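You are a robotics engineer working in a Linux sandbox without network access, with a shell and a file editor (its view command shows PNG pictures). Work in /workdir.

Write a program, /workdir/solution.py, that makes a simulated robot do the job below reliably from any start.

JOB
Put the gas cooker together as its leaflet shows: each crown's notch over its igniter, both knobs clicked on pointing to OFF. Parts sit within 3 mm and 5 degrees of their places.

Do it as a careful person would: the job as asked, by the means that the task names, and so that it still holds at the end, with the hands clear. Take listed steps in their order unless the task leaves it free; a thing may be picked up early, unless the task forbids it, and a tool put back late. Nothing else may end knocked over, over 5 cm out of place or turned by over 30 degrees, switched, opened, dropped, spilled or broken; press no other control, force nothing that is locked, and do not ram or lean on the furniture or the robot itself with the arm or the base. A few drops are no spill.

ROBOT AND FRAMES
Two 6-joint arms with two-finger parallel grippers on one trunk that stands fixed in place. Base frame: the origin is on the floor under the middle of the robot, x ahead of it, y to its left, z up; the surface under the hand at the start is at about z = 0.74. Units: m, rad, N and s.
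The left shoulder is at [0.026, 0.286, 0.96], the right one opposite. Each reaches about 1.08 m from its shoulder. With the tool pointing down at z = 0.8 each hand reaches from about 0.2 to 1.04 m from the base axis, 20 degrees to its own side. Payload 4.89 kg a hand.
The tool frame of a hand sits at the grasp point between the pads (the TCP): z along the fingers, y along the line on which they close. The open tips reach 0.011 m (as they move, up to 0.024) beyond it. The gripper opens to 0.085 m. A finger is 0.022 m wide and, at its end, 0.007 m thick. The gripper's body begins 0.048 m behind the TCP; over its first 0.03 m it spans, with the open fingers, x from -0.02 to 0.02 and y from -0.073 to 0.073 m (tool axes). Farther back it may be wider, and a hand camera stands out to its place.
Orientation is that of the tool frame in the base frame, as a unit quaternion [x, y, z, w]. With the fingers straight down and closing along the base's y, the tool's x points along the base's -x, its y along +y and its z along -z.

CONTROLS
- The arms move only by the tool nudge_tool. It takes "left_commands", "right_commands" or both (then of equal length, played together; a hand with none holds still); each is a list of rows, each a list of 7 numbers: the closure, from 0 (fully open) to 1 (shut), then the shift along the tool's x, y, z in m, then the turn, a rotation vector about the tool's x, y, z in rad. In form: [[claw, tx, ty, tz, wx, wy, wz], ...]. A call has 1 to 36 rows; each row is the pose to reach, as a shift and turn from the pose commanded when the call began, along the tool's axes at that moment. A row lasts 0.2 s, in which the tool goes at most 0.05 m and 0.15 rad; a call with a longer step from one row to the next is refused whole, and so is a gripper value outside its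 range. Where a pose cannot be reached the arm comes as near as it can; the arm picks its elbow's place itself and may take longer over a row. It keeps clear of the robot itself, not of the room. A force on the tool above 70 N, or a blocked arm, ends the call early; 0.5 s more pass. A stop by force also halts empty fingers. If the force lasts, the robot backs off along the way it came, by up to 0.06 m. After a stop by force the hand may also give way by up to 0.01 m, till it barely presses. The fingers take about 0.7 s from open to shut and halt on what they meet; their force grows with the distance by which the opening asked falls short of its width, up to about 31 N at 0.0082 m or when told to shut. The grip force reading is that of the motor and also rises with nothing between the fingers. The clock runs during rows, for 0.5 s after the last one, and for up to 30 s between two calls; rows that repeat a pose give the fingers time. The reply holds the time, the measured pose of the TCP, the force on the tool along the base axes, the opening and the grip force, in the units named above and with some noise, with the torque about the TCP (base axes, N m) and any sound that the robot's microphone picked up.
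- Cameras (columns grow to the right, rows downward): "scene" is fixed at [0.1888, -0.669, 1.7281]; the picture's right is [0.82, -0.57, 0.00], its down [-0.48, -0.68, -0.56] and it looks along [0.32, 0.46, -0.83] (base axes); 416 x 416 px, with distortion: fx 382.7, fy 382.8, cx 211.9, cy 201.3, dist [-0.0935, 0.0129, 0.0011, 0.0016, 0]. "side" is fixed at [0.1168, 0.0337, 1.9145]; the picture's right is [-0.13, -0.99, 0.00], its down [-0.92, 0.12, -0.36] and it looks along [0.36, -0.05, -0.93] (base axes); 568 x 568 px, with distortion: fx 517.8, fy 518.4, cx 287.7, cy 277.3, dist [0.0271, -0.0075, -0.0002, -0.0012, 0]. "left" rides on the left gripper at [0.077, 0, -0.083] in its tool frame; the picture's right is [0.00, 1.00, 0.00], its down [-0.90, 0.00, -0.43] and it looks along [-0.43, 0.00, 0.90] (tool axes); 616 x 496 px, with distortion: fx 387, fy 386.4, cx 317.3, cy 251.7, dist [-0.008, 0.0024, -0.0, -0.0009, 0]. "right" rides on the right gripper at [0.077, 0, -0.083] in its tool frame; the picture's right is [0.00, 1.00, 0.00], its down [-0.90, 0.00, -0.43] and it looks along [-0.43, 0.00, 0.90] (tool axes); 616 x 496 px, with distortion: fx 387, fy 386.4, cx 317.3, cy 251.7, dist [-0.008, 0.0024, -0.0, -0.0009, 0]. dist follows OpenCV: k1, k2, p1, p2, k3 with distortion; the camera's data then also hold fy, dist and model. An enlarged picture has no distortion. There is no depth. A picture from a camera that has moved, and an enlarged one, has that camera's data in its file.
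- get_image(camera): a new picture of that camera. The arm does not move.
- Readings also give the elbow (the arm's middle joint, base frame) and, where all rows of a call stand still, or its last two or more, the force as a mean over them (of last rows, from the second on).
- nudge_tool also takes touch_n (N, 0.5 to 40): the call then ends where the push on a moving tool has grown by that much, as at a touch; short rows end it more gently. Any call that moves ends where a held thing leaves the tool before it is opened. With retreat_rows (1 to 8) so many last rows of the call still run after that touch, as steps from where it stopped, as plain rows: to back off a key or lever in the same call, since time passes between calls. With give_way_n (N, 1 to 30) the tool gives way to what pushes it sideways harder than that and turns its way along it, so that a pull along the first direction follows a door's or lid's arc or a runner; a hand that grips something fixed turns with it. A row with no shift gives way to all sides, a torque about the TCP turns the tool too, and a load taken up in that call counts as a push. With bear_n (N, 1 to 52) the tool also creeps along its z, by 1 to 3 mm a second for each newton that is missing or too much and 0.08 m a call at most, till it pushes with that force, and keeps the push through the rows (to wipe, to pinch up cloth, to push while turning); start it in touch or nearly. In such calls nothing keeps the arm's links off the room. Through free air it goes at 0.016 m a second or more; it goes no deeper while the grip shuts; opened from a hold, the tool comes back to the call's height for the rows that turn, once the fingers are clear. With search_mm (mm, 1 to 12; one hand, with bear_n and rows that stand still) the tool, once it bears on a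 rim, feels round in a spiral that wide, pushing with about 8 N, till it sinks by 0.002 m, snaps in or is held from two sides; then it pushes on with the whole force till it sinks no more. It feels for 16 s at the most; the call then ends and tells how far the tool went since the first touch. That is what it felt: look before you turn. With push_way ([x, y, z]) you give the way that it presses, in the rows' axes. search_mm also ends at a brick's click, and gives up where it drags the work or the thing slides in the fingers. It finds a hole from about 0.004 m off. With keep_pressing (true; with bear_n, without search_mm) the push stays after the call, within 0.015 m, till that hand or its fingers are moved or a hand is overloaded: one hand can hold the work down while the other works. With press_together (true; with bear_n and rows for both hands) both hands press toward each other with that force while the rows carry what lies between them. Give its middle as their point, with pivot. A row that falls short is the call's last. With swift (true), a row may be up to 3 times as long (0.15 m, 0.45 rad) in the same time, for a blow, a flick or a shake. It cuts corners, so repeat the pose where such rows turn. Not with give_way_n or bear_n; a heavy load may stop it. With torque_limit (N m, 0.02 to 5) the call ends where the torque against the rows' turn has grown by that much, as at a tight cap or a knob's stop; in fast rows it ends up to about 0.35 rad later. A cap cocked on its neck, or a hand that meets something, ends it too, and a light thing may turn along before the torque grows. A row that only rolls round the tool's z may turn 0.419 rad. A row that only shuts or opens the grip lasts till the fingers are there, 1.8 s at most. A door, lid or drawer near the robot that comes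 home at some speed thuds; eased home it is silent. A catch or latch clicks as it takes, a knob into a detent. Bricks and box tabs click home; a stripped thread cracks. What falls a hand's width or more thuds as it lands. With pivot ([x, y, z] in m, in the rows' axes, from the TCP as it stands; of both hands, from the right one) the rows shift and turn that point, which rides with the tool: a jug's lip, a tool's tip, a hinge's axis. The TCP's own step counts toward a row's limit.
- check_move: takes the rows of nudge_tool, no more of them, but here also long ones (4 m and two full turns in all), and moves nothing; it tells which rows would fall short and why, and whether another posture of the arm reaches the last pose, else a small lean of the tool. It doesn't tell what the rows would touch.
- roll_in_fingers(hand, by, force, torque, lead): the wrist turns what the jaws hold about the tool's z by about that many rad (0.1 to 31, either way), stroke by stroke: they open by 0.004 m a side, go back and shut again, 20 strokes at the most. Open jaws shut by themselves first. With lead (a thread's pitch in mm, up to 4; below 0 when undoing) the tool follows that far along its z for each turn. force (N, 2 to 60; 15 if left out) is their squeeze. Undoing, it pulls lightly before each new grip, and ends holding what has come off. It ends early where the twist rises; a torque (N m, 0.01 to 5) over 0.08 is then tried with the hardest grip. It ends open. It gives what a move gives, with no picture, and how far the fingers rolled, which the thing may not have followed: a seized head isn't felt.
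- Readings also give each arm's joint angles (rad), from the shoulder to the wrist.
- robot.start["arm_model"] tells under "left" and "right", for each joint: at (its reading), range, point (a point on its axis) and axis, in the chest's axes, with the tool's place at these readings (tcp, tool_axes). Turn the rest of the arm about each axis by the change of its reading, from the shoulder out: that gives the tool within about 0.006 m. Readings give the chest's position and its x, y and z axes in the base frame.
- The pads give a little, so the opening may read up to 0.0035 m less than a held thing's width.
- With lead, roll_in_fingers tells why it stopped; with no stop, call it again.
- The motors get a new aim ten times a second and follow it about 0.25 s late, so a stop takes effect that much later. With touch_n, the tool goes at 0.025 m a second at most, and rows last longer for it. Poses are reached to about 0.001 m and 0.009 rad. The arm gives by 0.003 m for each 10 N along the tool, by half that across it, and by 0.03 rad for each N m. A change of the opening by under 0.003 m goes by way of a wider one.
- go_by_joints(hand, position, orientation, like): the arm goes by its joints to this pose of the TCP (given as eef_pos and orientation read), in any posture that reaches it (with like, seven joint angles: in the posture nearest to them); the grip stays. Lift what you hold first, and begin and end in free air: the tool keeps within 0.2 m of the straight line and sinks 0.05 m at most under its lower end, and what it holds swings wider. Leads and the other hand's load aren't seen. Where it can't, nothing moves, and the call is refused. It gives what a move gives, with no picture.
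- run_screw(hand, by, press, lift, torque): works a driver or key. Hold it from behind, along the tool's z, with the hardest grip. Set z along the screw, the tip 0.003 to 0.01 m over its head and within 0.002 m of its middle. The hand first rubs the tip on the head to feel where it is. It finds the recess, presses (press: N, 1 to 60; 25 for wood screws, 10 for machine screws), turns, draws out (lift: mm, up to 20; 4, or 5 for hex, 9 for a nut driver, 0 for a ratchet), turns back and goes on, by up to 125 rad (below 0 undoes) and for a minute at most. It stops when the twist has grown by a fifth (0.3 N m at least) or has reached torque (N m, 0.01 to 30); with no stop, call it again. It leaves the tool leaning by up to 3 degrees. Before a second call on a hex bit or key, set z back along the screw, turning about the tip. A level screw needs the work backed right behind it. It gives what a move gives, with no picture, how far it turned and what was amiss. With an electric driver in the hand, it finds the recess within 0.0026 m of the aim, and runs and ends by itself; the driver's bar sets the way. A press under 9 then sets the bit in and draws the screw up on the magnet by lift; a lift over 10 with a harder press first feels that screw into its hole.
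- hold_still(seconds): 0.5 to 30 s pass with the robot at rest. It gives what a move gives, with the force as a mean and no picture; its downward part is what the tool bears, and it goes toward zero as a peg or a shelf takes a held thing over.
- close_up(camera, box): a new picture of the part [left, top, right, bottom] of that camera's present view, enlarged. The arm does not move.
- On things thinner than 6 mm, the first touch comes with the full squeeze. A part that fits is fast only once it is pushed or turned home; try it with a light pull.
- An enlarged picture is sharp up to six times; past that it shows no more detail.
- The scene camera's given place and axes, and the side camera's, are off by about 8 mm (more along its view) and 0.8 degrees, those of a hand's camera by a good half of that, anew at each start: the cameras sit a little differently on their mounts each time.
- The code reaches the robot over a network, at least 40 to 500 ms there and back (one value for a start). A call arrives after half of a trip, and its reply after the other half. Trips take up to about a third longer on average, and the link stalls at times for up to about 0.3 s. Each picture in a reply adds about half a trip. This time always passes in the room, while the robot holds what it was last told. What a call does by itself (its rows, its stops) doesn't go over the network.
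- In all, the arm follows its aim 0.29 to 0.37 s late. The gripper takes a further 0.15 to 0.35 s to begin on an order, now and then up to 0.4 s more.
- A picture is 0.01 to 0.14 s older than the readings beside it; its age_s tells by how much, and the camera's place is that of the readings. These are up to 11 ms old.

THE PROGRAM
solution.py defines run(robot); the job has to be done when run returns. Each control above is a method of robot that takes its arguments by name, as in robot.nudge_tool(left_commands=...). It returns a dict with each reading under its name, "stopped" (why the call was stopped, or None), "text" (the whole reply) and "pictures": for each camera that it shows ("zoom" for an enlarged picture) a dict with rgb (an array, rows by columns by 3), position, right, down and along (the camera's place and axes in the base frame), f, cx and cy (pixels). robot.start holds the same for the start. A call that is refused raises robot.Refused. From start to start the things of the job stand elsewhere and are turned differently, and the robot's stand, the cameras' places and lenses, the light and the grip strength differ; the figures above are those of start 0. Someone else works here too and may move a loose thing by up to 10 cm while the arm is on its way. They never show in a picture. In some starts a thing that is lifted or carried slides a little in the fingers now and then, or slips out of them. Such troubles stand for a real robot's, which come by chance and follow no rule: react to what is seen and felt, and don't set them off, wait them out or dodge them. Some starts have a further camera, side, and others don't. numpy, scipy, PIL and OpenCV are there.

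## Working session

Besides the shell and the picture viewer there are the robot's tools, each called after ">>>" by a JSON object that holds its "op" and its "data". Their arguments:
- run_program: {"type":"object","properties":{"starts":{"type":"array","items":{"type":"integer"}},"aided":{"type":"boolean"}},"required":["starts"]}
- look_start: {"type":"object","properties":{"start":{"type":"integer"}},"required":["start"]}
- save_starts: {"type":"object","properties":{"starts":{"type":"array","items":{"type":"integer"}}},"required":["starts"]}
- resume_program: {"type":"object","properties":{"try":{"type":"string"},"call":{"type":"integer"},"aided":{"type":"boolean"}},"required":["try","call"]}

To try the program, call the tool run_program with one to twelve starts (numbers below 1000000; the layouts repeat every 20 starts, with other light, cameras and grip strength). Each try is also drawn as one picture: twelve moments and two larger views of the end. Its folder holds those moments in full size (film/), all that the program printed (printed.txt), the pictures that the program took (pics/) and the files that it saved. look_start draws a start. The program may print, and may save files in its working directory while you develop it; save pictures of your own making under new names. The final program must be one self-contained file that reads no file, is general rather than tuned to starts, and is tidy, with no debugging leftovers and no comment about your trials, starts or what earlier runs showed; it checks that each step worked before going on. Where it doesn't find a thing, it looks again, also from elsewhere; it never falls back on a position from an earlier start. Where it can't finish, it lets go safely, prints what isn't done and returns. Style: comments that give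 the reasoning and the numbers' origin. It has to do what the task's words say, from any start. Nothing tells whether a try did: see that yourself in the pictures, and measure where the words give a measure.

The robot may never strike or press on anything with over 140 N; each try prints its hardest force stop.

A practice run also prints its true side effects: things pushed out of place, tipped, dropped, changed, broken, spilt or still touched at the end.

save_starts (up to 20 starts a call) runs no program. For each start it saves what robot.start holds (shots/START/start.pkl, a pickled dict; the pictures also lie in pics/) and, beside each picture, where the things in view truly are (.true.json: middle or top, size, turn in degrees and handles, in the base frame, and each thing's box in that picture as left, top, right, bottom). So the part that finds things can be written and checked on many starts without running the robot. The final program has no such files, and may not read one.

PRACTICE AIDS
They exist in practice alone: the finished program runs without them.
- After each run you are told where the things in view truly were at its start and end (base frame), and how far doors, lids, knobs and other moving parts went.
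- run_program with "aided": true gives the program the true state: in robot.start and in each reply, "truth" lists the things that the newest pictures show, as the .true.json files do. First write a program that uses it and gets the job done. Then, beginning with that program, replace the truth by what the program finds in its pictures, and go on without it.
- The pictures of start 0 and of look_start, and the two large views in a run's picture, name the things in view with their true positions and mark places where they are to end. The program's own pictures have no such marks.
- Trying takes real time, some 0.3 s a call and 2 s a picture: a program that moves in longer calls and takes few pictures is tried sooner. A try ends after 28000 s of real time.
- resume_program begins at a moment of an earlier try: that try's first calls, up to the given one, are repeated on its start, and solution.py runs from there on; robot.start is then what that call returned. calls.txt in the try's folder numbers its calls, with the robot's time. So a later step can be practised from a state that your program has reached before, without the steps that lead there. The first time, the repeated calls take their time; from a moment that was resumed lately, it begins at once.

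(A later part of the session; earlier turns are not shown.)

```bash
cd /workdir; cat src/a_geometry.py src/b_shapes.py
```

```text
import copy
import functools
import itertools

import cv2
import numpy as np
from scipy import ndimage, optimize, spatial
from scipy.spatial.transform import Rotation

MM = 0.001
DEG = np.pi / 180
X, Y, Z = np.eye(3)
TABLE = 0.74  # the stated height of the work surface; only a first guess, till the cooker is measured


# ---------------------------------------------------------------------------
# Poses (4 x 4 matrices) and point sets
# ---------------------------------------------------------------------------

def frame(axes=None, origin=(0, 0, 0)):
    pose = np.eye(4)
    if axes is not None:
        pose[:3, :3] = axes
    pose[:3, 3] = origin
    return pose


def shift(vector):
    return frame(None, vector)


def turn(rotation_vector):
    return frame(cv2.Rodrigues(np.asarray(rotation_vector, float))[0])


def turned(pose, rotation_vector, about=None):
    """The pose turned about a point (its own origin if none is given), in base axes."""
    about = pose[:3, 3] if about is None else np.asarray(about)
    return shift(about) @ turn(rotation_vector) @ shift(-about) @ pose


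def inverse(pose):
    return frame(pose[:3, :3].T, -pose[:3, :3].T @ pose[:3, 3])


def apply(pose, points):
    return np.asarray(points) @ pose[:3, :3].T + pose[:3, 3]


def rotation_vector(axes):
    return Rotation.from_matrix(axes).as_rotvec()


def swing(start, end):
    """The shortest rotation that takes one unit vector to another."""
    axis = np.cross(start, end)
    sine = np.linalg.norm(axis)
    angle = np.arctan2(sine, np.dot(start, end))
    return axis / sine * angle if sine > 1e-9 else X * angle


def norm(vector):
    return np.linalg.norm(vector, axis=-1)


def wrap(angle, period=2 * np.pi):
    return (angle + period / 2) % period - period / 2


def tilt_of(pose):
    return np.arccos(np.clip(pose[2, 2], -1, 1))


def yaw_of(pose):
    return np.arctan2(pose[1, 0], pose[0, 0])


def gap(pose, other):
    """The distance and the angle between two poses."""
    return norm(pose[:3, 3] - other[:3, 3]), norm(rotation_vector(pose[:3, :3].T @ other[:3, :3]))


def heading(angle):
    return np.stack([np.cos(angle), np.sin(angle), np.zeros_like(angle)], axis=-1)


def circle(radius, z, count=48):
    return radius * heading(np.arange(count) * 2 * np.pi / count) + z * Z


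def line(start, end, count):
    """Evenly spaced points between two ends given in mm."""
    return np.linspace(start, end, count) * MM


def lathe(*profile, count=48):
    """Corner points of a solid of revolution, from (radius, height) pairs in mm."""
    return np.vstack([circle(r * MM, z * MM, count) for r, z in profile])


def block(xs, ys, zs):
    """Corner points of a box, from its spans in mm."""
    return np.array(list(itertools.product(xs, ys, zs))) * MM


def rod(start, end, radius):
    """Corner points of a round wire with rounded ends, all in mm."""
    start, end = np.array(start) * MM, np.array(end) * MM
    length = norm(end - start) / MM
    ends = [(radius, 0), (0.7 * radius, -0.7 * radius), (radius, length), (0.7 * radius, length + 0.7 * radius)]
    return apply(shift(start) @ turn(swing(Z, (end - start) / norm(end - start))), lathe(*ends, count=16))


# ---------------------------------------------------------------------------
# The parts, the cooker and the gripper. All sizes (mm) were measured in
# enlarged pictures from a calibrated hand camera. A part's origin lies on its
# axis, level with its lowest point, and its z points up when it is fitted.
# ---------------------------------------------------------------------------

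class Shape:
    """What is known of one type of thing.

    hulls: convex pieces; their common outline is looked for with the edge test named by cue.
    sketch: for the rough search, a feature map's name, points that show it and points that do not.
    skeleton: of a pan or grid, rings and strokes that show whichever way up it lies.
    drum: the heights between which its widest piece lies.
    marks: further edges, as (points, tangents, side they are seen from, cue).
    pointer: points along the notch or stripe, which lies on x, and the step to the ground beside it.
    spigot: the radius and length (mm) of the stub on its underside.
    period: the turn about z after which it looks the same; 0 if it is round.
    solids: the pieces that a finger can hit, if it is hollow.
    """

    def __init__(self, kind, name, width, hulls, cue, sketch, drum=(0, 0), marks=(), pointer=None, spigot=None,
                 period=0.0, skeleton=(), solids=None):
        self.kind, self.name, self.width, self.hulls, self.cue = kind, name, width * MM, hulls, cue
        self.feature, self.on, self.off = sketch
        self.skeleton, self.marks, self.pointer, self.spigot, self.period = skeleton, marks, pointer, spigot, period
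        self.drum, self.solids = np.array(drum) * MM, solids or hulls
        self.corners = np.vstack(hulls + ([lathe((spigot[0], 0), count=16)] if spigot else []))
        self.height = self.corners[:, 2].max()
        self.middle = Z * self.height / 2


def ring(radius, z, side=0, cue=None, count=72):
    points = circle(radius * MM, z * MM, count)
    return points, np.cross(Z, points), side, cue


def stroke(start, end, side=0, cue=None, count=8):
    return line(start, end, count), np.tile(np.subtract(end, start) * MM, (count, 1)), side, cue


def fourfold(pieces):
    return [apply(turn(Z * k * np.pi / 2), piece) for k in range(4) for piece in pieces]


def pan_shape(name, burner):
    rim, hole = burner + 26, burner + 1.6
    marks = [ring(rim, 16, 1, 'any'), ring(rim - 3.3, 16, 1, 'any'), ring(rim - 9, 3, 1, 'any'), ring(hole, 3, 1, 'any'),
             ring(rim - 7, 0, -1, 'any'), ring(hole, 0, -1, 'any')]
    sketch = 'edge', lathe((rim - 1, 16), (rim - 9, 3), (hole, 3)), lathe((rim + 8, 16), (hole + 8, 3), (hole - 8, 3))
    wall = lathe((rim - 5, 16), (rim, 16), count=24).reshape(2, 24, 3)
    solids = [lathe((rim, 3))] + [np.vstack(wall[:, [k - 1, k]]) for k in range(24)]
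    return Shape('pan', name + ' drip pan', 2 * rim, [lathe((rim - 7, 0), (rim, 16))], 'any', sketch,
                 (16, 16), marks, skeleton=[ring(rim, 16, count=24), ring(hole, 1.5, count=16)], solids=solids)


def crown_shape(name, burner):
    hub, bore, half = burner - 8, burner - 16.7, 11.5 * DEG
    marks = [ring(burner, 24, 1, 'any'), ring(hub, 24, 1, 'hub'), ring(hub, 10, -1, 'hub'), ring(bore, 0, -1, 'any', 36)]
    for angle, span in ((half, (hub + 1.5, burner - 1.5)), (-half, (burner - 1.5, hub + 1.5))):
        ends = np.outer(span, heading(angle))
        marks += [stroke(*(ends + 24 * Z), 1, 'brass'), stroke(*(ends + 10 * Z), -1, 'brass')]
    sketch = 'brass', lathe((burner - 5, 20), (burner - 3, 20)), lathe((burner + 9, 20), (hub - 7, 24))
    pointer = line((hub + 2, 0, 24), (burner - 2, 0, 24), 5), 1.7 * half * burner * MM * Y
    return Shape('crown', name + ' crown', 2 * burner, [lathe((burner, 10), (burner, 24))], 'brass', sketch,
                 (10, 24), marks, pointer, (burner - 13.3, 10), 2 * np.pi)


def cap_shape(name, burner):
    rim, spigot = burner + 0.5, burner - 17.4
    hulls = [lathe((rim, 8), (rim, 13.5), (0.7 * rim, 15.2), (0.3 * rim, 16)), lathe((spigot - 1, 0), (spigot, 1.5), (spigot, 8))]
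    # The glossy side mirrors the ground, so the face's own edge is often the clearer one.
    marks = [ring(rim, 13.5, 1, 'any'), ring(rim, 8, -1, 'any')]
    sketch = 'dark', lathe((0.4 * rim, 14), (rim - 8, 14), (rim - 4, 14)), lathe((rim + 6, 12), (rim + 9, 12))
    return Shape('cap', name + ' cap', 2 * rim, hulls, 'dark', sketch, (8, 13.5), marks, spigot=(spigot, 8))


def grid_shape():
    # A quarter of it: a side of the frame, a leg, and the two lengths of a pan support.
    wires = [((68, -68, 30), (68, 68, 30)), ((68, 68, 2), (68, 68, 30)), ((68, 0, 30), (63, 0, 52)), ((63, 0, 52), (28, 0, 52))]
    on = fourfold([line((68, -68, 30), (68, 68, 30), 24), line((63, 0, 52), (28, 0, 52), 3)])
    off = fourfold([line((x, -55, 30), (x, 55, 30), 12) for x in (57, 79)])
    skeleton = [stroke(*ends, count=count) for ends, count in zip(fourfold(wires), (6, 2, 1, 3) * 4)]
    return Shape('grid', 'grid', 142, fourfold([rod(*ends, 2.75) for ends in wires]), 'dark',
                 ('wire', np.vstack(on), np.vstack(off)), (30, 30), period=np.pi / 2, skeleton=skeleton)


def knob_shape():
    ridge = np.vstack([block((-16.5, 16.5), (-4, 4), (15, 27)), block((-15.5, 15.5), (-5, 5), (15, 27.5))])
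    marks = [stroke((3, y, 28), (13.5, y, 28), 1, 'any') for y in (-1.6, 1.6)] + [ring(18, 0, -1, 'any', 36)]
    sketch = 'dark', lathe((10, 16), (14, 16)), lathe((26, 12), (29, 12))
    pointer = line((4, 0, 28), (13, 0, 28), 7), 3.8 * MM * Y
    return Shape('knob', 'knob', 36, [lathe((18, 0), (18, 15), (17, 16)), ridge], 'dark', sketch,
                 (0, 15), marks, pointer, period=2 * np.pi)


BURNER_RADIUS = {'large': 29, 'small': 23}
CROWN_RING = 14 * MM
PANS = {size: pan_shape(size, r) for size, r in BURNER_RADIUS.items()}
CROWNS = {size: crown_shape(size, r) for size, r in BURNER_RADIUS.items()}
CAPS = {size: cap_shape(size, r) for size, r in BURNER_RADIUS.items()}
GRID, KNOB = grid_shape(), knob_shape()

# The cooker's origin lies on its top plate midway between the burners; x points
# from the knobs to the burners (the way to OFF) and y to the large burner.
BURNER_AT = {'large': np.array([0, 92, 0]) * MM, 'small': np.array([0, -92, 0]) * MM}
SPINDLE_OFFSET = np.array([-123, 0, 0]) * MM
PLATE_HEIGHT = 62 * MM
BOARD = 8 * MM      # the thickness of the boards on which most parts lie
TABLE_FRONT = 0.2   # about how far the table's front edge lies before the cooker's middle
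BODY = np.array([(-160, 90), (-188, 188)]) * MM
PLATE = block(*BODY / MM, (0,))
SOCKETS = np.array([at + corner for at in BURNER_AT.values() for corner in block((-68, 68), (-68, 68), (0,))])
SOCKET = Shape('socket', 'socket', 18, [lathe((9, 0), (9, 7), count=32)], 'dark',
               ('dark', lathe((3, 5), (6, 5), count=8), lathe((18, 5), count=16)))
COOKER = Shape('cooker', 'cooker', 376, [SOCKET.corners + at for at in SOCKETS], 'dark',
               ('dark', *(np.vstack([points + at for at in SOCKETS]) for points in (SOCKET.on, SOCKET.off))), period=np.pi)

# The tool with its fingers straight down, and the hand camera's stated place (it leans 25.5 degrees toward them).
DOWN = turn(Y * np.pi)
CAMERA_LEAN = np.arcsin(0.4305)
CAMERA_ON_TOOL = shift((0.077, 0, -0.083)) @ turn(-Y * CAMERA_LEAN) @ turn(Z * np.pi / 2)
FULL_OPENING = 85 * MM


def cooker_hulls():
    """The body with its gas inlet, and all that stands on it."""
    hulls = [block(BODY[0] / MM, BODY[1] / MM, (-62, 0)), block((90, 112), (-188, 0), (-62, -25))]
    hulls += COOKER.hulls
    for size, at in BURNER_AT.items():
        radius = BURNER_RADIUS[size]
        hulls += [lathe((radius, 0), (radius, 22)) + at, lathe((2, 22), (2, 34), count=8) + at - (radius - 4.5) * MM * X,
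                  lathe((8.5, 0), (4, 17), count=8) + at + SPINDLE_OFFSET]
    return hulls


def finger_reach(opening):
    """How far the tips stand beyond the TCP. The fingers swing on 57.5 mm links,
    which gives the stated 11 mm when open and 24 mm when shut."""
    return (np.sqrt(57.5 ** 2 - (opening / MM / 2 - 5.5) ** 2) - 33) * MM


def gripper_hulls(opening):
    """Convex pieces round the fingers and their links, in the tool frame."""
    half, tip = opening / MM / 2, finger_reach(opening) / MM
    one = [block((-11, 11), (half, half + 7), (tip - 38, tip)),
           np.vstack([block((-8, 8), (half + 7, half + 13), (tip - 5,)), block((-8, 8), (half + 7, half + 17), (tip - 14, tip - 40))]),
           np.vstack([block((-14, 14), (half + 2, half + 22), (tip - 39, tip - 52)), block((-14, 14), (half + 36,), (tip - 50, tip - 60))]),
           np.vstack([block((-20, 20), (half + 2, half + 20), (tip - 46,)), block((-20, 20), (5, 70), (-85,))])]
    return one + [piece * [1, -1, 1] for piece in one]


@functools.lru_cache(64)
def hand_points(opening, later):
    """Points all over the gripper, its camera and its flange, and on the pads at a later opening, for collision checks."""
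    hulls = gripper_hulls(opening) + gripper_hulls(later)[::4]
    hulls += [block((20, 105), (-30, 30), (-125, -68)), lathe((45, -85), (45, -200), count=6)]
    shares = np.linspace(0, 1, 5)[:, None, None]
    pairs = [np.triu_indices(len(hull), 1) for hull in hulls]
    points = np.vstack([(shares * hull[a] + (1 - shares) * hull[b]).reshape(-1, 3) for hull, (a, b) in zip(hulls, pairs)])
    return np.unique(points.round(4), axis=0)


WRIST_HOUSING = lathe((20, -75), (55, -55), (75, 0), count=8)


def wrist_points(joints):
    """Points round the lower halves of the wrist joints' housings (0.06 m in radius), with some room to spare."""
    return (joints[:, None] + WRIST_HOUSING).reshape(-1, 3)
```

```bash
cd /workdir; cat src/c_view.py
```

```text
# ---------------------------------------------------------------------------
# Pictures, and fitting shapes to their edges
# ---------------------------------------------------------------------------

def lightness(rgb):
    """Low only on black things: the blue boards count as light even in shadow."""
    return rgb.max(axis=-1) + 1.5 * np.maximum(rgb[..., 2] - rgb[..., 0], 0)


def brassiness(rgb):
    """About 0.5 on brass, under 0.25 on the cream plate and the table."""
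    return np.maximum(np.minimum(rgb[..., 0], rgb[..., 1]) - rgb[..., 2], 0) / (rgb.max(axis=-1) + 12)


# How well the colours just inside and outside an edge suit each type of edge; 1 is certain.
CUES = {'dark': lambda inner, outer: np.log((lightness(outer) + 8) / (lightness(inner) + 8)) / 0.6,
        'brass': lambda inner, outer: (brassiness(inner) - np.maximum(brassiness(outer), 0.1)) / 0.2,
        'hub': lambda inner, outer: (brassiness(outer) - np.maximum(brassiness(inner), 0.1)) / 0.2,
        'any': lambda inner, outer: norm(outer - inner) / (norm(outer + inner) / 2 + 40) / 0.25}


class View:
    """A hand camera's picture, freed of distortion, with the place it was taken from."""

    def __init__(self, picture, tool, mount, opening, gains=1.0):
        self.tool, self.nominal = tool, tool @ CAMERA_ON_TOOL
        self.focal = np.array([picture['f'], picture.get('fy', picture['f'])])
        self.centre = np.array([picture['cx'], picture['cy']])
        self.opening = opening
        rgb = np.asarray(picture['rgb'], np.float32)
        self.size = np.array(rgb.shape[1::-1])
        if 'dist' in picture:
            lens = np.diag([*self.focal, 1.0])
            lens[:2, 2] = self.centre
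            maps = cv2.initUndistortRectifyMap(lens, np.asarray(picture['dist'], float), None, lens,
                                               rgb.shape[1::-1], cv2.CV_32FC1)
            rgb = cv2.remap(rgb, *maps, cv2.INTER_LINEAR, borderMode=cv2.BORDER_REPLICATE)
        self.rgb = cv2.GaussianBlur(rgb, (0, 0), 0.6)
        self.tint(gains)
        self.set_mount(mount)

    def tint(self, gains):
        self.rgb, self.features = self.rgb * np.float32(gains), {}

    def set_mount(self, mount):
        """Take in how the camera truly sits (a pose in its stated frame), and mask the fingers."""
        self.pose = self.nominal @ mount
        self.eye = self.pose[:3, 3]
        self.hidden = np.zeros(self.size[::-1], np.uint8)
        self.cover(self.hidden, [apply(self.tool, piece) for piece in gripper_hulls(self.opening)])
        self.hidden = cv2.dilate(self.hidden, np.ones((7, 7), np.uint8))
        self.hidden[:3] = self.hidden[-3:] = self.hidden[:, :3] = self.hidden[:, -3:] = 1
        self.blocked = self.hidden

    def without(self, hulls):
        """The same picture, in which no edge or feature counts where these things show."""
        mask = np.zeros_like(self.hidden)
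        self.cover(mask, hulls)
        view = copy.copy(self)
        view.blocked = self.hidden | cv2.dilate(mask, np.ones((5, 5), np.uint8))
        return view

    def cover(self, mask, hulls):
        for hull in hulls:
            outline = cv2.convexHull(np.clip(self.project(hull), -2000, 2000).astype(np.float32))
            cv2.fillConvexPoly(mask, np.round(outline * 16).astype(np.int32), 1, shift=4)

    def local(self, points, pose=None):
        pose = self.pose if pose is None else pose
        return (np.asarray(points) - pose[:3, 3]) @ pose[:3, :3]

    def project(self, points, pose=None):
        local = self.local(points, pose)
        return local[..., :2] / np.maximum(local[..., 2:], 0.01) * self.focal + self.centre

    def scale(self, point):
        """Pixels to the metre at a point."""
        return self.focal[0] / max(self.local(point)[2], 0.01)

    def ray(self, pixels):
        flat = (np.asarray(pixels) - self.centre) / self.focal
        return np.concatenate([flat, np.ones_like(flat[..., :1])], axis=-1) @ self.pose[:3, :3].T

    def on_level(self, pixels, z):
        ray = self.ray(pixels)
        return self.eye + ray * (z - self.eye[2]) / np.minimum(ray[..., 2:], -0.05)

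    def lookup(self, mask, pixels):
        at = np.clip(np.round(pixels).astype(int), 0, self.size - 1)
        return mask[at[..., 1], at[..., 0]]

    def sees(self, points):
        return self.lookup(self.hidden, self.project(points)) == 0

    def sample(self, pixels):
        pixels = np.asarray(pixels, np.float32)
        grid = pixels.reshape(-1, pixels.shape[-2], 2)
        colours = cv2.remap(self.rgb, grid, None, cv2.INTER_LINEAR, borderMode=cv2.BORDER_REPLICATE)
        return colours.reshape(*pixels.shape[:-1], 3)

    def colours(self, points):
        return self.sample(self.project(points))

    def feature(self, name):
        """A map, from 0 to 1, of what is dark, of dark patches, dark wires, brass or edges."""
        if name not in self.features:
            if name == 'brass':
                level = (brassiness(self.rgb) - 0.25) / 0.15
            elif name == 'edge':
                soft = np.log(cv2.GaussianBlur(self.rgb, (0, 0), 0.8) + 30)
                level = norm(np.hypot(*np.gradient(soft, axis=(0, 1)))) / 0.06 - 0.3
            else:
                # Dark against its surroundings: closing wipes out what is narrower than a cap, or a wire.
                # A patch has to be narrow both ways, which the strip of shade along the cooker is not.
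                span = int((0.012 if name == 'wire' else 0.075) * self.focal[0] / max(self.eye[2] - TABLE - 0.05, 0.1)) | 1
                windows = [(span, 1), (1, span)] if name == 'patch' else [(span, span)]
                light = lightness(self.rgb) + 8
                around = np.min([cv2.morphologyEx(light, cv2.MORPH_CLOSE, np.ones(window, np.uint8)) for window in windows], axis=0)
                level = np.log(around / light) / 0.6 - 0.3
            self.features[name] = np.clip(level, 0, 1).astype(np.float32)
        return self.features[name]

    def edge_field(self, name, blur):
        """The edges round a feature, smeared by blur (pixels). Two layers hold the cosine and sine of
        twice their normal's angle; two more, for dark things, the normal toward the lighter side."""
        soft = cv2.GaussianBlur(self.rgb, (0, 0), 1.0)
        down, right = np.gradient(np.log(soft + 30), axis=(0, 1))
        doubled = np.dstack([(right ** 2 - down ** 2).sum(axis=2), (2 * right * down).sum(axis=2)])
        doubled *= (self.feature('edge') * cv2.dilate(self.feature(name), np.ones((5, 5), np.uint8)) / (norm(doubled) + 1e-9))[..., None]
        # A shadow's edge is much less steep than 0.15 a pixel, an outline about that or steeper.
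        rise = np.dstack(np.gradient(np.log(lightness(soft) + 8))[::-1])
        rise *= (np.clip(norm(rise) / 0.15 - 0.3, 0, 1) * (name == 'dark') / (norm(rise) + 1e-9))[..., None]
        # An edge is about 3 px wide, so this leaves a lone one at about 1 whatever the blur.
        return cv2.GaussianBlur(np.dstack([doubled, rise]) * (self.blocked == 0)[..., None], (0, 0), blur) * max(blur * 2.5 / 3, 1)


def outline_of(points, pixels, spacing):
    """Evenly spaced points on the outline of a convex piece, and the outward normals in the picture."""
    order = cv2.convexHull(pixels.astype(np.float32), returnPoints=False).ravel()
    order = np.append(order, order[0])
    steps = np.diff(pixels[order], axis=0)
    lengths = norm(steps) + 1e-9
    ends = np.cumsum(lengths)
    along = np.linspace(0, ends[-1], int(np.clip(ends[-1] / spacing, 12, 200)), endpoint=False)
    edge = np.searchsorted(ends, along, side='right')
    left = ((ends[edge] - along) / lengths[edge])[:, None]
    normals = steps[edge, ::-1] * [1, -1] / lengths[edge, None]
    return left * points[order[edge]] + (1 - left) * points[order[edge + 1]], normals


def contours(shape, pose, view):
    """The edges a thing would show: a list of (cue, points, normals), and the share of them in sight."""
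    hulls = [apply(pose, hull) for hull in shape.hulls]
    covered = np.zeros_like(view.hidden)
    if len(hulls) > 1:
        view.cover(covered, hulls)
    points, normals = map(np.vstack, zip(*(outline_of(hull, view.project(hull), 4.0) for hull in hulls)))
    free = view.lookup(covered, view.project(points) + 2.5 * normals) == 0
    edges = [(shape.cue, points[free], normals[free])]
    eye = apply(inverse(pose), view.eye)
    for points, tangents, side, cue in shape.marks:
        z = points[0, 2]
        if side * (eye[2] - z) < 0.2 * norm(eye):
            continue
        if cue == 'brass':
            # Where a wall of the notch shows 3 px wide or more, the brass ends at its foot, till the other wall hides that.
            facing = np.cross(tangents[0], Z) @ eye / (norm(tangents[0]) * norm(eye))
            if facing > 0.2:
                continue
            points = points - np.clip(facing * CROWN_RING * view.scale(pose[:3, 3]) - 2.5, 0, 1) * side * CROWN_RING * Z
        if shape.kind == 'pan' and 0 < z < shape.height:
            # The floor shows only where the line of sight passes inside the rim.
            at_rim = points + (eye - points) * (shape.height - z) / (eye[2] - z)
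            inside = norm(at_rim[:, :2]) < shape.width / 2 - 4 * MM
            points, tangents = points[inside], tangents[inside]
        along = view.project(apply(pose, points + 0.01 * tangents)) - view.project(apply(pose, points))
        edges.append((cue, apply(pose, points), -side * along[:, ::-1] * [1, -1] / (norm(along)[:, None] + 1e-12)))
    shown = []
    for cue, points, normals in edges:
        keep = view.lookup(view.blocked, view.project(points)) == 0
        if keep.any():
            shown.append((cue, points[keep], normals[keep]))
    return shown, sum(len(e[1]) for e in shown) / max(sum(len(e[1]) for e in edges), 1)


def match_edges(view, cue, points, normals, reach):
    """Look along each normal for the best edge within reach (pixels); give its offset and quality."""
    steps = np.arange(-np.ceil(reach) - 2, np.ceil(reach) + 2.1, 0.5)
    profile = view.sample(view.project(points)[:, None] + steps[None, :, None] * normals[:, None])
    # Blur mixes light, not picture values: undo the gamma, or dark things come out too small.
    light = (profile / 255) ** 2
    slope = norm(light[:, 2:] - light[:, :-2])
    before, peak, after = slope[:, 2:-4], slope[:, 3:-3], slope[:, 4:-2]
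    quality = np.clip(CUES[cue](profile[:, :-8], profile[:, 8:]), 0, None)
    # A true edge holds much of the contrast in its steepest pixel; a soft shadow or grain does not.
    quality *= (peak >= before) & (peak > after) & (peak > 0.22 * norm(light[:, 8:] - light[:, :-8]))
    steps = steps[4:-4]
    merit = np.tanh(0.7 * quality) * np.sqrt(norm(profile[:, 5:-3] - profile[:, 3:-5])) / (1 + (steps / reach) ** 2)
    best = np.arange(len(points)), merit.argmax(axis=1)
    bend = np.minimum(before[best] - 2 * peak[best] + after[best], -1e-9)
    return steps[best[1]] + 0.25 * np.clip((before[best] - after[best]) / bend, -1, 1), np.minimum(quality[best], 1)


def gather(shape, pose, view, reach):
    """All edge matches of a thing in a view: points, normals, offsets, qualities; and the share in sight."""
    edges, share = contours(shape, pose, view)
    if not edges:
        return None, 0.0
    reach = np.clip(reach * view.scale(pose[:3, 3]), 1.5, 40)
    rows = [(points, normals, *match_edges(view, cue, points, normals, reach)) for cue, points, normals in edges]
    return [np.concatenate(column) for column in zip(*rows)], share


def spread(shifts, turns, axes=np.eye(3)):
    """How far a thing may plausibly lie from a guess (mm and degrees along three axes), as a weight matrix."""
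    both = np.kron(np.eye(2), axes)
    return both @ np.diag(np.concatenate([np.multiply(shifts, MM), np.multiply(turns, DEG)]) ** -2.0) @ both.T


FIXED = 1e-3
FREE = spread((50, 50, 50), (60, 60, 60))
LEVEL = spread((50, 50, 50), (FIXED, FIXED, 60))
FLAT = spread((50, 50, FIXED), (FIXED, FIXED, 60))
NEAR = spread((4, 4, 4), (6, 6, 12))
SIDEWAYS = spread((1000, 1000, 1), (FIXED, FIXED, FIXED))


def fit(shape, pose, views, reaches, prior=FREE):
    """Move a thing till its edges lie on the pictures' edges.

    reaches: how far (mm) to look for edges in each round.
    prior: the spread of the given pose.
    """
    moved = np.zeros(6)
    for reach in reaches:
        centre = apply(pose, shape.middle)
        rows, offsets, qualities, widths = [], [], [], []
        for view in views:
            found, _ = gather(shape, pose, view, reach * MM)
            if found is None:
                continue
            points, normals, offset, quality = found
            local = view.local(points)
            across = normals * view.focal / local[:, 2:]
            pull = np.column_stack([across, -(across * local[:, :2]).sum(axis=1) / local[:, 2]]) @ view.pose[:3, :3].T
            rows.append(np.hstack([pull, np.cross(points - centre, pull)]))
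            offsets.append(offset)
            qualities.append(quality)
            widths.append(np.full(len(offset), max(0.3 * reach * MM * view.scale(centre), 0.5)))
        if not rows:
            break
        rows, offsets, qualities, widths = map(np.concatenate, (rows, offsets, qualities, widths))
        # A round thing's turn about its own axis cannot be seen, so it is held still.
        damping = np.zeros((6, 6))
        damping[3:, 3:] = np.outer(pose[:3, 2], pose[:3, 2]) * (0 if shape.period else 1e8)
        damping += np.diag([1e3] * 3 + [3.0] * 3)
        step = np.zeros(6)
        for slack in (3, 1.5, 1, 1):
            weights = qualities / (1 + ((offsets - rows @ step) / (slack * widths)) ** 2) ** 2 / (4 * widths ** 2)
            weighted = rows.T * weights
            step = np.linalg.solve(weighted @ rows + prior + damping, weighted @ offsets - prior @ moved)
        pose = shift(step[:3]) @ turned(pose, step[3:], centre)
        moved += step
    return pose


def agreement(shape, pose, view):
    """The share (0 to 1) of a thing's edges in sight that the picture bears out, and the share in sight."""
    found, share = gather(shape, pose, view, 0.8 * MM)
    if found is None:
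        return 0.0, 0.0
    slack = max(0.4 * MM * view.scale(pose[:3, 3]), 1.0)
    return float(np.mean(found[3] * np.exp(-0.5 * (found[2] / slack) ** 2))), share
```

```bash
cd /workdir; cat src/d_find.py
```

```text
# ---------------------------------------------------------------------------
# Finding things
# ---------------------------------------------------------------------------

def sweep(shape, views, level, count):
    """The likeliest places of a thing standing upright at a level: a list of (score, pose)."""
    cell = 2 * MM if shape.width < 0.2 else 4 * MM
    height = level + np.median(shape.on[:, 2])
    corners = np.vstack([view.eye + np.clip(view.on_level(view.size * [(0, 0), (0, 1), (1, 0), (1, 1)], height) - view.eye, -0.4, 0.4)
                         for view in views])
    xs, ys = (np.arange(corners[:, k].min(), corners[:, k].max(), cell) for k in (0, 1))
    ground = xs[None, :, None] * X + ys[:, None, None] * Y + height * Z
    total = sights = np.zeros(ground.shape[:2], np.float32)
    feature = 'patch' if shape.feature == 'dark' and level < TABLE + PLATE_HEIGHT / 2 else shape.feature
    for view in views:
        pixels = view.project(ground).astype(np.float32)
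        soft = cv2.GaussianBlur(view.feature(feature), (0, 0), 0.7 * cell * view.focal[0] / max(view.eye[2] - height, 0.1))
        seen = view.lookup(view.blocked, pixels) == 0
        total, sights = total + cv2.remap(soft, pixels, None, cv2.INTER_LINEAR) * seen, sights + seen
    plan = total / np.maximum(sights, 1)
    # Turning steps that move the outermost point by about 6 mm.
    turns = [0.0] if shape.period in (0, 2 * np.pi) else np.arange(0, shape.period, 12 * MM / shape.width)
    half = int(norm(shape.off[:, :2]).max() / cell) + 2
    scores = []
    for angle in turns:
        kernel = np.zeros((2 * half + 1,) * 2, np.float32)
        for points, sign in ((shape.on, 1), (shape.off, -1)):
            at = np.round(apply(turn(Z * angle), points) / cell).astype(int) + half
            np.add.at(kernel, (at[:, 1], at[:, 0]), sign / len(points))
        scores.append(cv2.filter2D(plan, -1, kernel, borderType=cv2.BORDER_CONSTANT))
    best, which = np.max(scores, axis=0), np.argmax(scores, axis=0)
    found = []
    for _ in range(count):
        row, column = np.unravel_index(best.argmax(), best.shape)
        found.append((best[row, column], shift([*ground[row, column, :2], level]) @ turn(Z * turns[which[row, column]])))
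        cv2.circle(best, (int(column), int(row)), int(0.3 * shape.width / cell), -1, -1)
    return found


def point_the_way(shape, pose, views):
    """Turn a crown or knob so that x runs along its notch or stripe; also give how clearly that shows."""
    points, aside = shape.pointer
    if pose[2, 2] < 0 and shape.kind == 'crown':
        points = points - CROWN_RING * Z
    angles = np.arange(0, 2 * np.pi, 3 * DEG)
    turns = Rotation.from_rotvec(angles[:, None] * Z).as_matrix()
    total, count = np.zeros(len(angles)), np.zeros(len(angles))
    for view in views:
        values, seen = [], True
        for offset in (0, -1, 1):
            places = apply(pose, np.einsum('aij,pj->api', turns, points + offset * aside))
            colours = view.colours(places)
            # The stripe is lighter than the ridge beside it; the notch is less yellow than the ring.
            signal = lightness(colours) if shape.kind == 'knob' else 1 / (4 + brassiness(colours) * lightness(colours))
            values.append(np.log(signal + 8 * (shape.kind == 'knob')))
            seen = seen & view.sees(places)
        contrast = np.clip(values[0] - np.maximum(values[1], values[2]), -1, 1.5)
        total += (contrast * seen).mean(axis=1)
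        count += seen.mean(axis=1)
    clarity = ndimage.gaussian_filter1d(total / np.maximum(count, 0.7), 1.5, mode='wrap')
    return pose @ turn(Z * angles[clarity.argmax()]), clarity.max()


def support(shape, pose, views):
    """How well the views together bear a pose out (0 to 1), and how many whole sights of it that rests on."""
    found = np.array([agreement(shape, pose, view) for view in views])
    return (found[:, 0] @ found[:, 1]) / max(found[:, 1].sum(), 0.3), found[:, 1].sum()


def settle(shape, pose, views, reach=6, prior=FREE):
    """Fit a thing from a guess within about reach (mm); give its support and pose."""
    reaches = [r for r in (9, 6, 4, 3, 2) if r <= reach]
    pose = fit(shape, pose, views, reaches, prior)
    if shape.pointer:
        pointed, clarity = point_the_way(shape, pose, views)
        if clarity > 0.25 and (reach > 3 or pointed[:3, 0] @ pose[:3, 0] < np.cos(10 * DEG)):
            pose = pointed
    pose = fit(shape, pose, views, (2, 1.5, 1, 0.7, 0.7), prior)
    return support(shape, pose, views)[0], pose


def examine(shape, guess, views):
    """Fit a thing found by the rough search, both level and tipped; give its support and pose."""
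    level = settle(shape, guess, views, 6, LEVEL)
    trials = [settle(shape, level[1], views, 4, FREE)]
    if 0.25 < max(level[0], trials[0][0]) < 0.6 and shape.width < 0.07:
        centre = apply(level[1], shape.middle)
        trials += [settle(shape, turned(level[1], axis * 28 * DEG, centre), views, 4, FREE)
                   for axis in heading(np.arange(5) * 72 * DEG)]
    tipped = max(trials, key=lambda trial: trial[0])
    # A shadow's edge can pass for a small tilt, so a tilt has to be clearly the better account.
    return tipped if tipped[0] > level[0] + (0.1 if shape.kind == 'cap' else 0.03) else level


def sight_sockets(cooker, view, reach):
    """The sockets that show clearly: their middles on the cooker, and in the picture."""
    points, pixels = [], []
    for at in SOCKETS:
        pose = cooker @ shift(at)
        if not view.sees(apply(pose, SOCKET.middle)):
            continue
        pose = fit(SOCKET, pose, [view], [r for r in (9, 6, 4, 2, 1, 1) if r <= reach], SIDEWAYS)
        match, share = agreement(SOCKET, pose, view)
        if match > 0.55 and share > 0.75:
            points.append(at + SOCKET.middle)
            pixels.append(view.project(apply(pose, SOCKET.middle)))
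    return np.reshape(points, (-1, 3)), np.reshape(pixels, (-1, 2))


def calibrate(cooker, views):
    """Find a hand camera's true mount together with the cooker's pose, from the sockets seen in several views.

    Gives the mount, the cooker's pose and the mean miss in pixels (None if too few sockets show).
    """
    def unpack(values):
        return shift(values[:3]) @ turn(values[3:6]), shift(values[6:9]) @ turned(cooker, Z * values[9])

    def misses(values):
        mount, pose = unpack(values)
        rows = [view.project(apply(pose, points), view.nominal @ mount) - pixels
                for view, (points, pixels) in zip(views, sights)]
        # The mount is stated to be off by about 5 mm and half a degree; a miss is about 0.3 px.
        return np.concatenate([np.concatenate(rows).ravel(), 0.3 * values[:3] / 0.005, 0.3 * values[3:6] / 0.01])

    values = np.zeros(10)
    for reach in (9, 4, 2):
        sights = [sight_sockets(unpack(values)[1], view, reach) for view in views]
        if sum(len(points) >= 3 for points, _ in sights) < 3:
            return np.eye(4), cooker, None
        values = optimize.least_squares(misses, values, loss='soft_l1', f_scale=0.5, x_scale=0.01).x
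        for view in views:
            view.set_mount(unpack(values)[0])
    return *unpack(values), np.abs(misses(values)[:-6]).mean()


def colour_gains(cooker, views):
    """The gains for red, green and blue that give the cooker's plate its usual cream colour."""
    plate = apply(cooker, block(np.linspace(-150, 80, 12), np.linspace(-175, 175, 16), (0,)))
    colour = np.median(np.vstack([view.colours(plate)[view.sees(plate)] for view in views]), axis=0)
    return np.array([1.05, 1, 0.91]) * colour[1] / colour


def face_cooker(cooker, views):
    """The sockets look the same after half a turn; the brass spindles tell which side is the front."""
    def brass_on_spindles(pose):
        spindles = apply(pose, [at + SPINDLE_OFFSET + Z * z * MM for at in BURNER_AT.values() for z in (8, 11, 14)])
        return sum((view.lookup(view.feature('brass'), view.project(spindles)) * view.sees(spindles)).sum() for view in views)
    return max((cooker, cooker @ turn(Z * np.pi)), key=brass_on_spindles)


def over_cooker(cooker, points, margin=0.0):
    x, y, _ = apply(inverse(cooker), points).T
    return (x > BODY[0][0] - margin) & (x < BODY[0][1] + margin) & (np.abs(y) < BODY[1][1] + margin)


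def belief(shape, pose, views, cooker):
    """How sure it is (0 to 1) that this part lies there: by its edges, its pointer and its place."""
    match, sights = support(shape, pose, views)
    if shape.kind in ('pan', 'cap'):
        match *= 1 - 0.25 * (1 - pose[2, 2] ** 2) ** 2  # on end it is a sliver, for which any straight edge can pass
    elif shape.kind == 'knob' and pose[2, 2] < 0.4:
        match *= 0.9    # its stripe is turned away, and can vouch for nothing
    elif shape.pointer:
        match *= np.clip(0.5 + point_the_way(shape, pose, views)[1], 0.5, 1)
    lowest = apply(pose, shape.corners)[:, 2].min() - cooker[2, 3]
    highest_rest = 0.06 if over_cooker(cooker, pose[:3, 3], shape.width / 2) else 0.02 - PLATE_HEIGHT
    lowest_rest = 0 if over_cooker(cooker, pose[:3, 3], -shape.width / 2) else -PLATE_HEIGHT
    astray = max(lowest - highest_rest, lowest_rest - lowest, 0)
    if apply(pose, shape.middle)[0] < apply(cooker, PLATE.mean(axis=0))[0] - TABLE_FRONT - 0.04:
        match *= 0.75   # more likely something on the floor
    return match * min(0.5 + 0.4 * sights, 1) * np.exp(-(astray / 0.015) ** 2)


def candidates(shape, views, cooker, near=None, within=np.inf):
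    """Places where a part may lie, on the table or on the cooker: a list of (belief, pose), best first.

    A tipped part fits an upright model badly, so a clear mark in the rough search also counts for a little.
    """
    seeds = []
    for view in views:
        for level, on_top in ((5 * MM - PLATE_HEIGHT, False), (8 * MM, True)):
            seeds += [(score, pose) for score, pose in sweep(shape, [view], cooker[2, 3] + level, 6)
                      if over_cooker(cooker, pose[:3, 3], 0.02 if on_top else 0) == on_top
                      and (near is None or norm(pose[:2, 3] - near[:2]) < within)]
    seeds.sort(key=lambda seed: -seed[0])
    tried, found = [], []
    for score, guess in seeds:
        if score < max(0.5 * seeds[0][0], 0.08) or len(tried) >= 12:
            break
        if any(norm(guess[:3, 3] - place) < 0.012 for place in tried):
            continue
        tried.append(guess[:3, 3])
        seeing = [view for view in views if view.sees(apply(guess, shape.on)).mean() > 0.5]
        seeing = sorted(seeing, key=lambda view: norm(view.eye - guess[:3, 3]))[:3]
        if seeing:
            pose = examine(shape, guess, seeing)[1]
            found.append(max((belief(shape, pose, seeing, cooker), pose), (0.2 + 0.2 * score, guess), key=lambda option: option[0]))
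    found.sort(key=lambda candidate: -candidate[0])
    return [(sure, pose) for k, (sure, pose) in enumerate(found)
            if all(norm(pose[:2, 3] - better[:2, 3]) > shape.width / 3 for _, better in found[:k])]


@functools.lru_cache(None)
def silhouettes(shape, count=500, size=36):
    """A part's outline from many directions in its own frame: the directions, and points and tangents for each."""
    if shape.skeleton:
        return Z[None], *(np.vstack([mark[k] for mark in shape.skeleton])[None] for k in (0, 1))
    # The golden angle (2.4 rad) spreads them evenly over the sphere.
    heights = np.linspace(-1, 1, count)
    directions = heading(np.arange(count) * 2.4) * np.sqrt(1 - heights ** 2)[:, None] + heights[:, None] * Z
    outlines = []
    for direction in directions:
        plane = turn(swing(Z, direction))[:3, :2]
        points, normals = map(np.vstack, zip(*(outline_of(hull, hull @ plane / MM, 1.0) for hull in shape.hulls)))
        beyond = points @ plane + 0.5 * MM * normals
        free = np.flatnonzero(np.all([spatial.Delaunay(hull @ plane).find_simplex(beyond) < 0 for hull in shape.hulls], axis=0))
        free = free[np.arange(size) * len(free) // size]
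        outlines.append((points[free], np.cross(direction, normals[free] @ plane.T)))
    return directions, *map(np.array, zip(*outlines))


def outline_fit(shape, axes, middles, views, fields):
    """For many poses at once: how well (0 to 1) a part's outline runs along the edges in the views' edge fields."""
    directions, points, tangents = (table.astype(np.float32) for table in silhouettes(shape))
    points -= shape.middle
    total = 0
    for view, field in zip(views, fields):
        local_axes = (view.pose[:3, :3].T @ axes).astype(np.float32)
        origins = view.local(middles).astype(np.float32)
        side = (np.einsum('nij,ni->nj', local_axes, -origins) @ directions.T).argmax(axis=1)
        at = local_axes @ points[side].transpose(0, 2, 1) + origins[..., None]
        along = local_axes @ tangents[side].transpose(0, 2, 1)
        flat = at[:, :2] / np.maximum(at[:, 2:], 0.02)
        along = along[:, :2] - flat * along[:, 2:]
        dx, dy = (along / (np.hypot(along[:, :1], along[:, 1:]) + 1e-9)).transpose(1, 0, 2)
        found = cv2.remap(field, *(flat[:, k] * np.float32(view.focal[k]) + np.float32(view.centre[k]) for k in (0, 1)),
                          cv2.INTER_NEAREST).transpose(2, 0, 1)
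        aligned, lighter = found[0] * (dy * dy - dx * dx) - found[1] * 2 * dx * dy, found[3] * dx - found[2] * dy
        total = total + (0.3 * np.clip(aligned, 0, 1) + 0.7 * np.clip(lighter, 0, 1)).mean(axis=1)
    return total / len(views)


def strew(dice, count):
    """Random orientations; those near level, either way up, are the likelier."""
    tilts = np.where(dice.random(count) < 0.5, dice.uniform(0, 45 * DEG, count), np.arccos(dice.uniform(-1, 1, count)))
    tilts = np.where(dice.random(count) < 0.2, np.pi - tilts, tilts)
    spins = dice.uniform(0, 2 * np.pi, (2, count))
    return Rotation.from_euler('zxz', np.column_stack([spins[0], tilts, spins[1]])).as_matrix()


def tumble(shape, point, views, terrain, count=20000, keep=120, brood=24):
    """The likeliest poses of a part that lies anyhow near a point.

    Many poses are strewn there, resting about on the terrain; the best are then
    jiggled, less and less, while the edges they are matched with get sharper.
    """
    def rate(axes, middles):
        return outline_fit(shape, axes, middles, views, fields) * np.exp(-(norm((middles - point)[:, :2]) / shape.width) ** 2 / 4)

    dice = np.random.default_rng(0)
    axes, middles = strew(dice, count), point + dice.normal(0, max(0.015, shape.width / 4.5), (count, 3))
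    feet = np.einsum('nij,pj->npi', axes, shape.corners[::len(shape.corners) // 40] - shape.middle) + middles[:, None]
    middles[:, 2] += terrain.depth(feet, terrain.tight) + dice.uniform(-10 * MM, 20 * MM, count)
    for share in (1, 0.7, 0.5, 0.35):
        blur = share * np.clip(shape.width / 20, 4 * MM, 7 * MM)
        fields = [view.edge_field(shape.feature, blur * view.scale(point)) for view in views]
        if share == 0.7:
            # By now the place is known far better than the way up, so half of them are strewn there anew.
            old = np.argsort(-rate(axes, middles))[:keep // 2]
            fresh = strew(dice, count), middles[dice.choice(old, count)] + dice.normal(0, 2 * MM, (count, 3))
            new = np.argsort(-rate(*fresh))[:keep // 2]
            axes, middles = (np.concatenate([kept[old], added[new]]) for kept, added in zip((axes, middles), fresh))
        best = np.argsort(-rate(axes, middles))[:keep]
        axes, middles = axes[best], middles[best]
        for _ in range(5):
            sizes = np.linspace(0, blur, brood)[:, None, None]
            jolts = (sizes * dice.normal(0, 2.4 / shape.width, (brood, keep, 3))).reshape(-1, 3)
            axes = Rotation.from_rotvec(jolts).as_matrix() @ np.tile(axes, (brood, 1, 1))
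            middles = (middles + sizes * dice.normal(0, (0.4, 0.4, 0.9), (brood, keep, 3))).reshape(-1, 3)
            best = rate(axes, middles).reshape(brood, keep).argmax(axis=0) * keep + np.arange(keep)
            axes, middles = axes[best], middles[best]
    distinct = []
    for k in np.argsort(-rate(axes, middles)):
        if all(norm(middles[k] - middles[j]) > 0.01 or axes[k, :, 2] @ axes[j, :, 2] < np.cos(15 * DEG) for j in distinct):
            distinct.append(k)
    return [frame(axes[k], middles[k]) @ shift(-shape.middle) for k in distinct[:8]]


def flipped(shape, pose):
    """The pose in which a part shows nearly the same outline, but lies the other way up."""
    return pose @ turned(np.eye(4), X * np.pi, Z * np.mean(shape.drum))


def spigot_shows(shape, pose, views):
    """Whether a cap or crown that is taken to lie face down has the ring of shade at its spigot's wall."""
    radius, length = shape.spigot
    depths = []
    for view in views:
        end, face, *wall = (np.log(8 + view.colours(apply(pose, circle((radius + out) * MM, share * length * MM, 36))).mean(axis=-1))
                            for out, share in ((-2, 0), (4.5, 1), (0.3, 0.4), (0.3, 0.7), (1, 1)))
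        depths.append(np.clip(np.minimum(end, face) - np.min(wall, axis=0), 0, 0.4).mean())
    # The wall is darker than the faces beside it by a tenth or more; a plain face varies by a fiftieth.
    return np.mean(depths) > 0.06


def make_out(shape, guess, views, cooker, terrain):
    """Fit a part near a rough guess, whichever way up it lies: (belief, pose)."""
    middle = apply(guess, shape.middle)
    pose = examine(shape, shift(middle - shape.middle) @ turn(Z * yaw_of(guess)), views)[1]
    sure = belief(shape, pose, views, cooker)
    if sure < 0.65:
        # The outline hardly tells which way up a flat part is.
        poses = [settle(shape, way, views, 4)[1] for rough in tumble(shape, middle, views, terrain)
                 for way in (rough, flipped(shape, rough))]
        # Among so many, one may beat the plain account by chance, hence the handicap.
        sure, pose = max([(sure, pose)] + [(belief(shape, other, views, cooker) - 0.04, other) for other in poses],
                         key=lambda option: option[0])
    if shape.spigot and abs(pose[2, 2]) > 0.5:
        face_down = pose[2, 2] < 0
        if spigot_shows(shape, pose if face_down else flipped(shape, pose), views) != face_down:
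            pose = settle(shape, flipped(shape, pose), views, 4)[1]
    return sure, pose


def clear_mark(shape, point, views, cooker):
    """How clearly (0 to 1) a patch of a part's colour and size shows on the table near a point, and its pose."""
    marks = sweep(shape, views, cooker[2, 3] - PLATE_HEIGHT + 5 * MM, 8)
    return next(((score, pose) for score, pose in marks
                 if norm(pose[:2, 3] - point[:2]) < shape.width / 2 and not over_cooker(cooker, pose[:3, 3])), (0.0, None))


def find_boards(views, middle):
    """The corners of the blue boards that lie on the table round the cooker's middle."""
    cell, corner = 3 * MM, middle - [0.3, 0.7, PLATE_HEIGHT - BOARD]
    ground = corner + cell * (np.arange(200)[None, :, None] * X + np.arange(467)[:, None, None] * Y)
    votes = 0
    for view in views:
        colours = view.colours(ground)
        # This is 0.25 or more on a board and under 0.1 on the table.
        blue = (colours[..., 2] - colours[..., 0]) / (colours.max(axis=-1) + 12) > 0.17
        # From some places the cooker or a part hides a spot, so a vote for counts double.
        votes = votes + view.sees(ground) * np.where(blue, 2, -1)
    patches = cv2.morphologyEx((votes > 0).astype(np.uint8), cv2.MORPH_OPEN, np.ones((5, 5), np.uint8))
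    outlines = cv2.findContours(patches, cv2.RETR_EXTERNAL, cv2.CHAIN_APPROX_SIMPLE)[0]
    return [corner + cell * np.column_stack([cv2.boxPoints(cv2.minAreaRect(outline)), np.zeros(4)])
            for outline in outlines if cv2.contourArea(outline) * cell ** 2 > 0.02]
```

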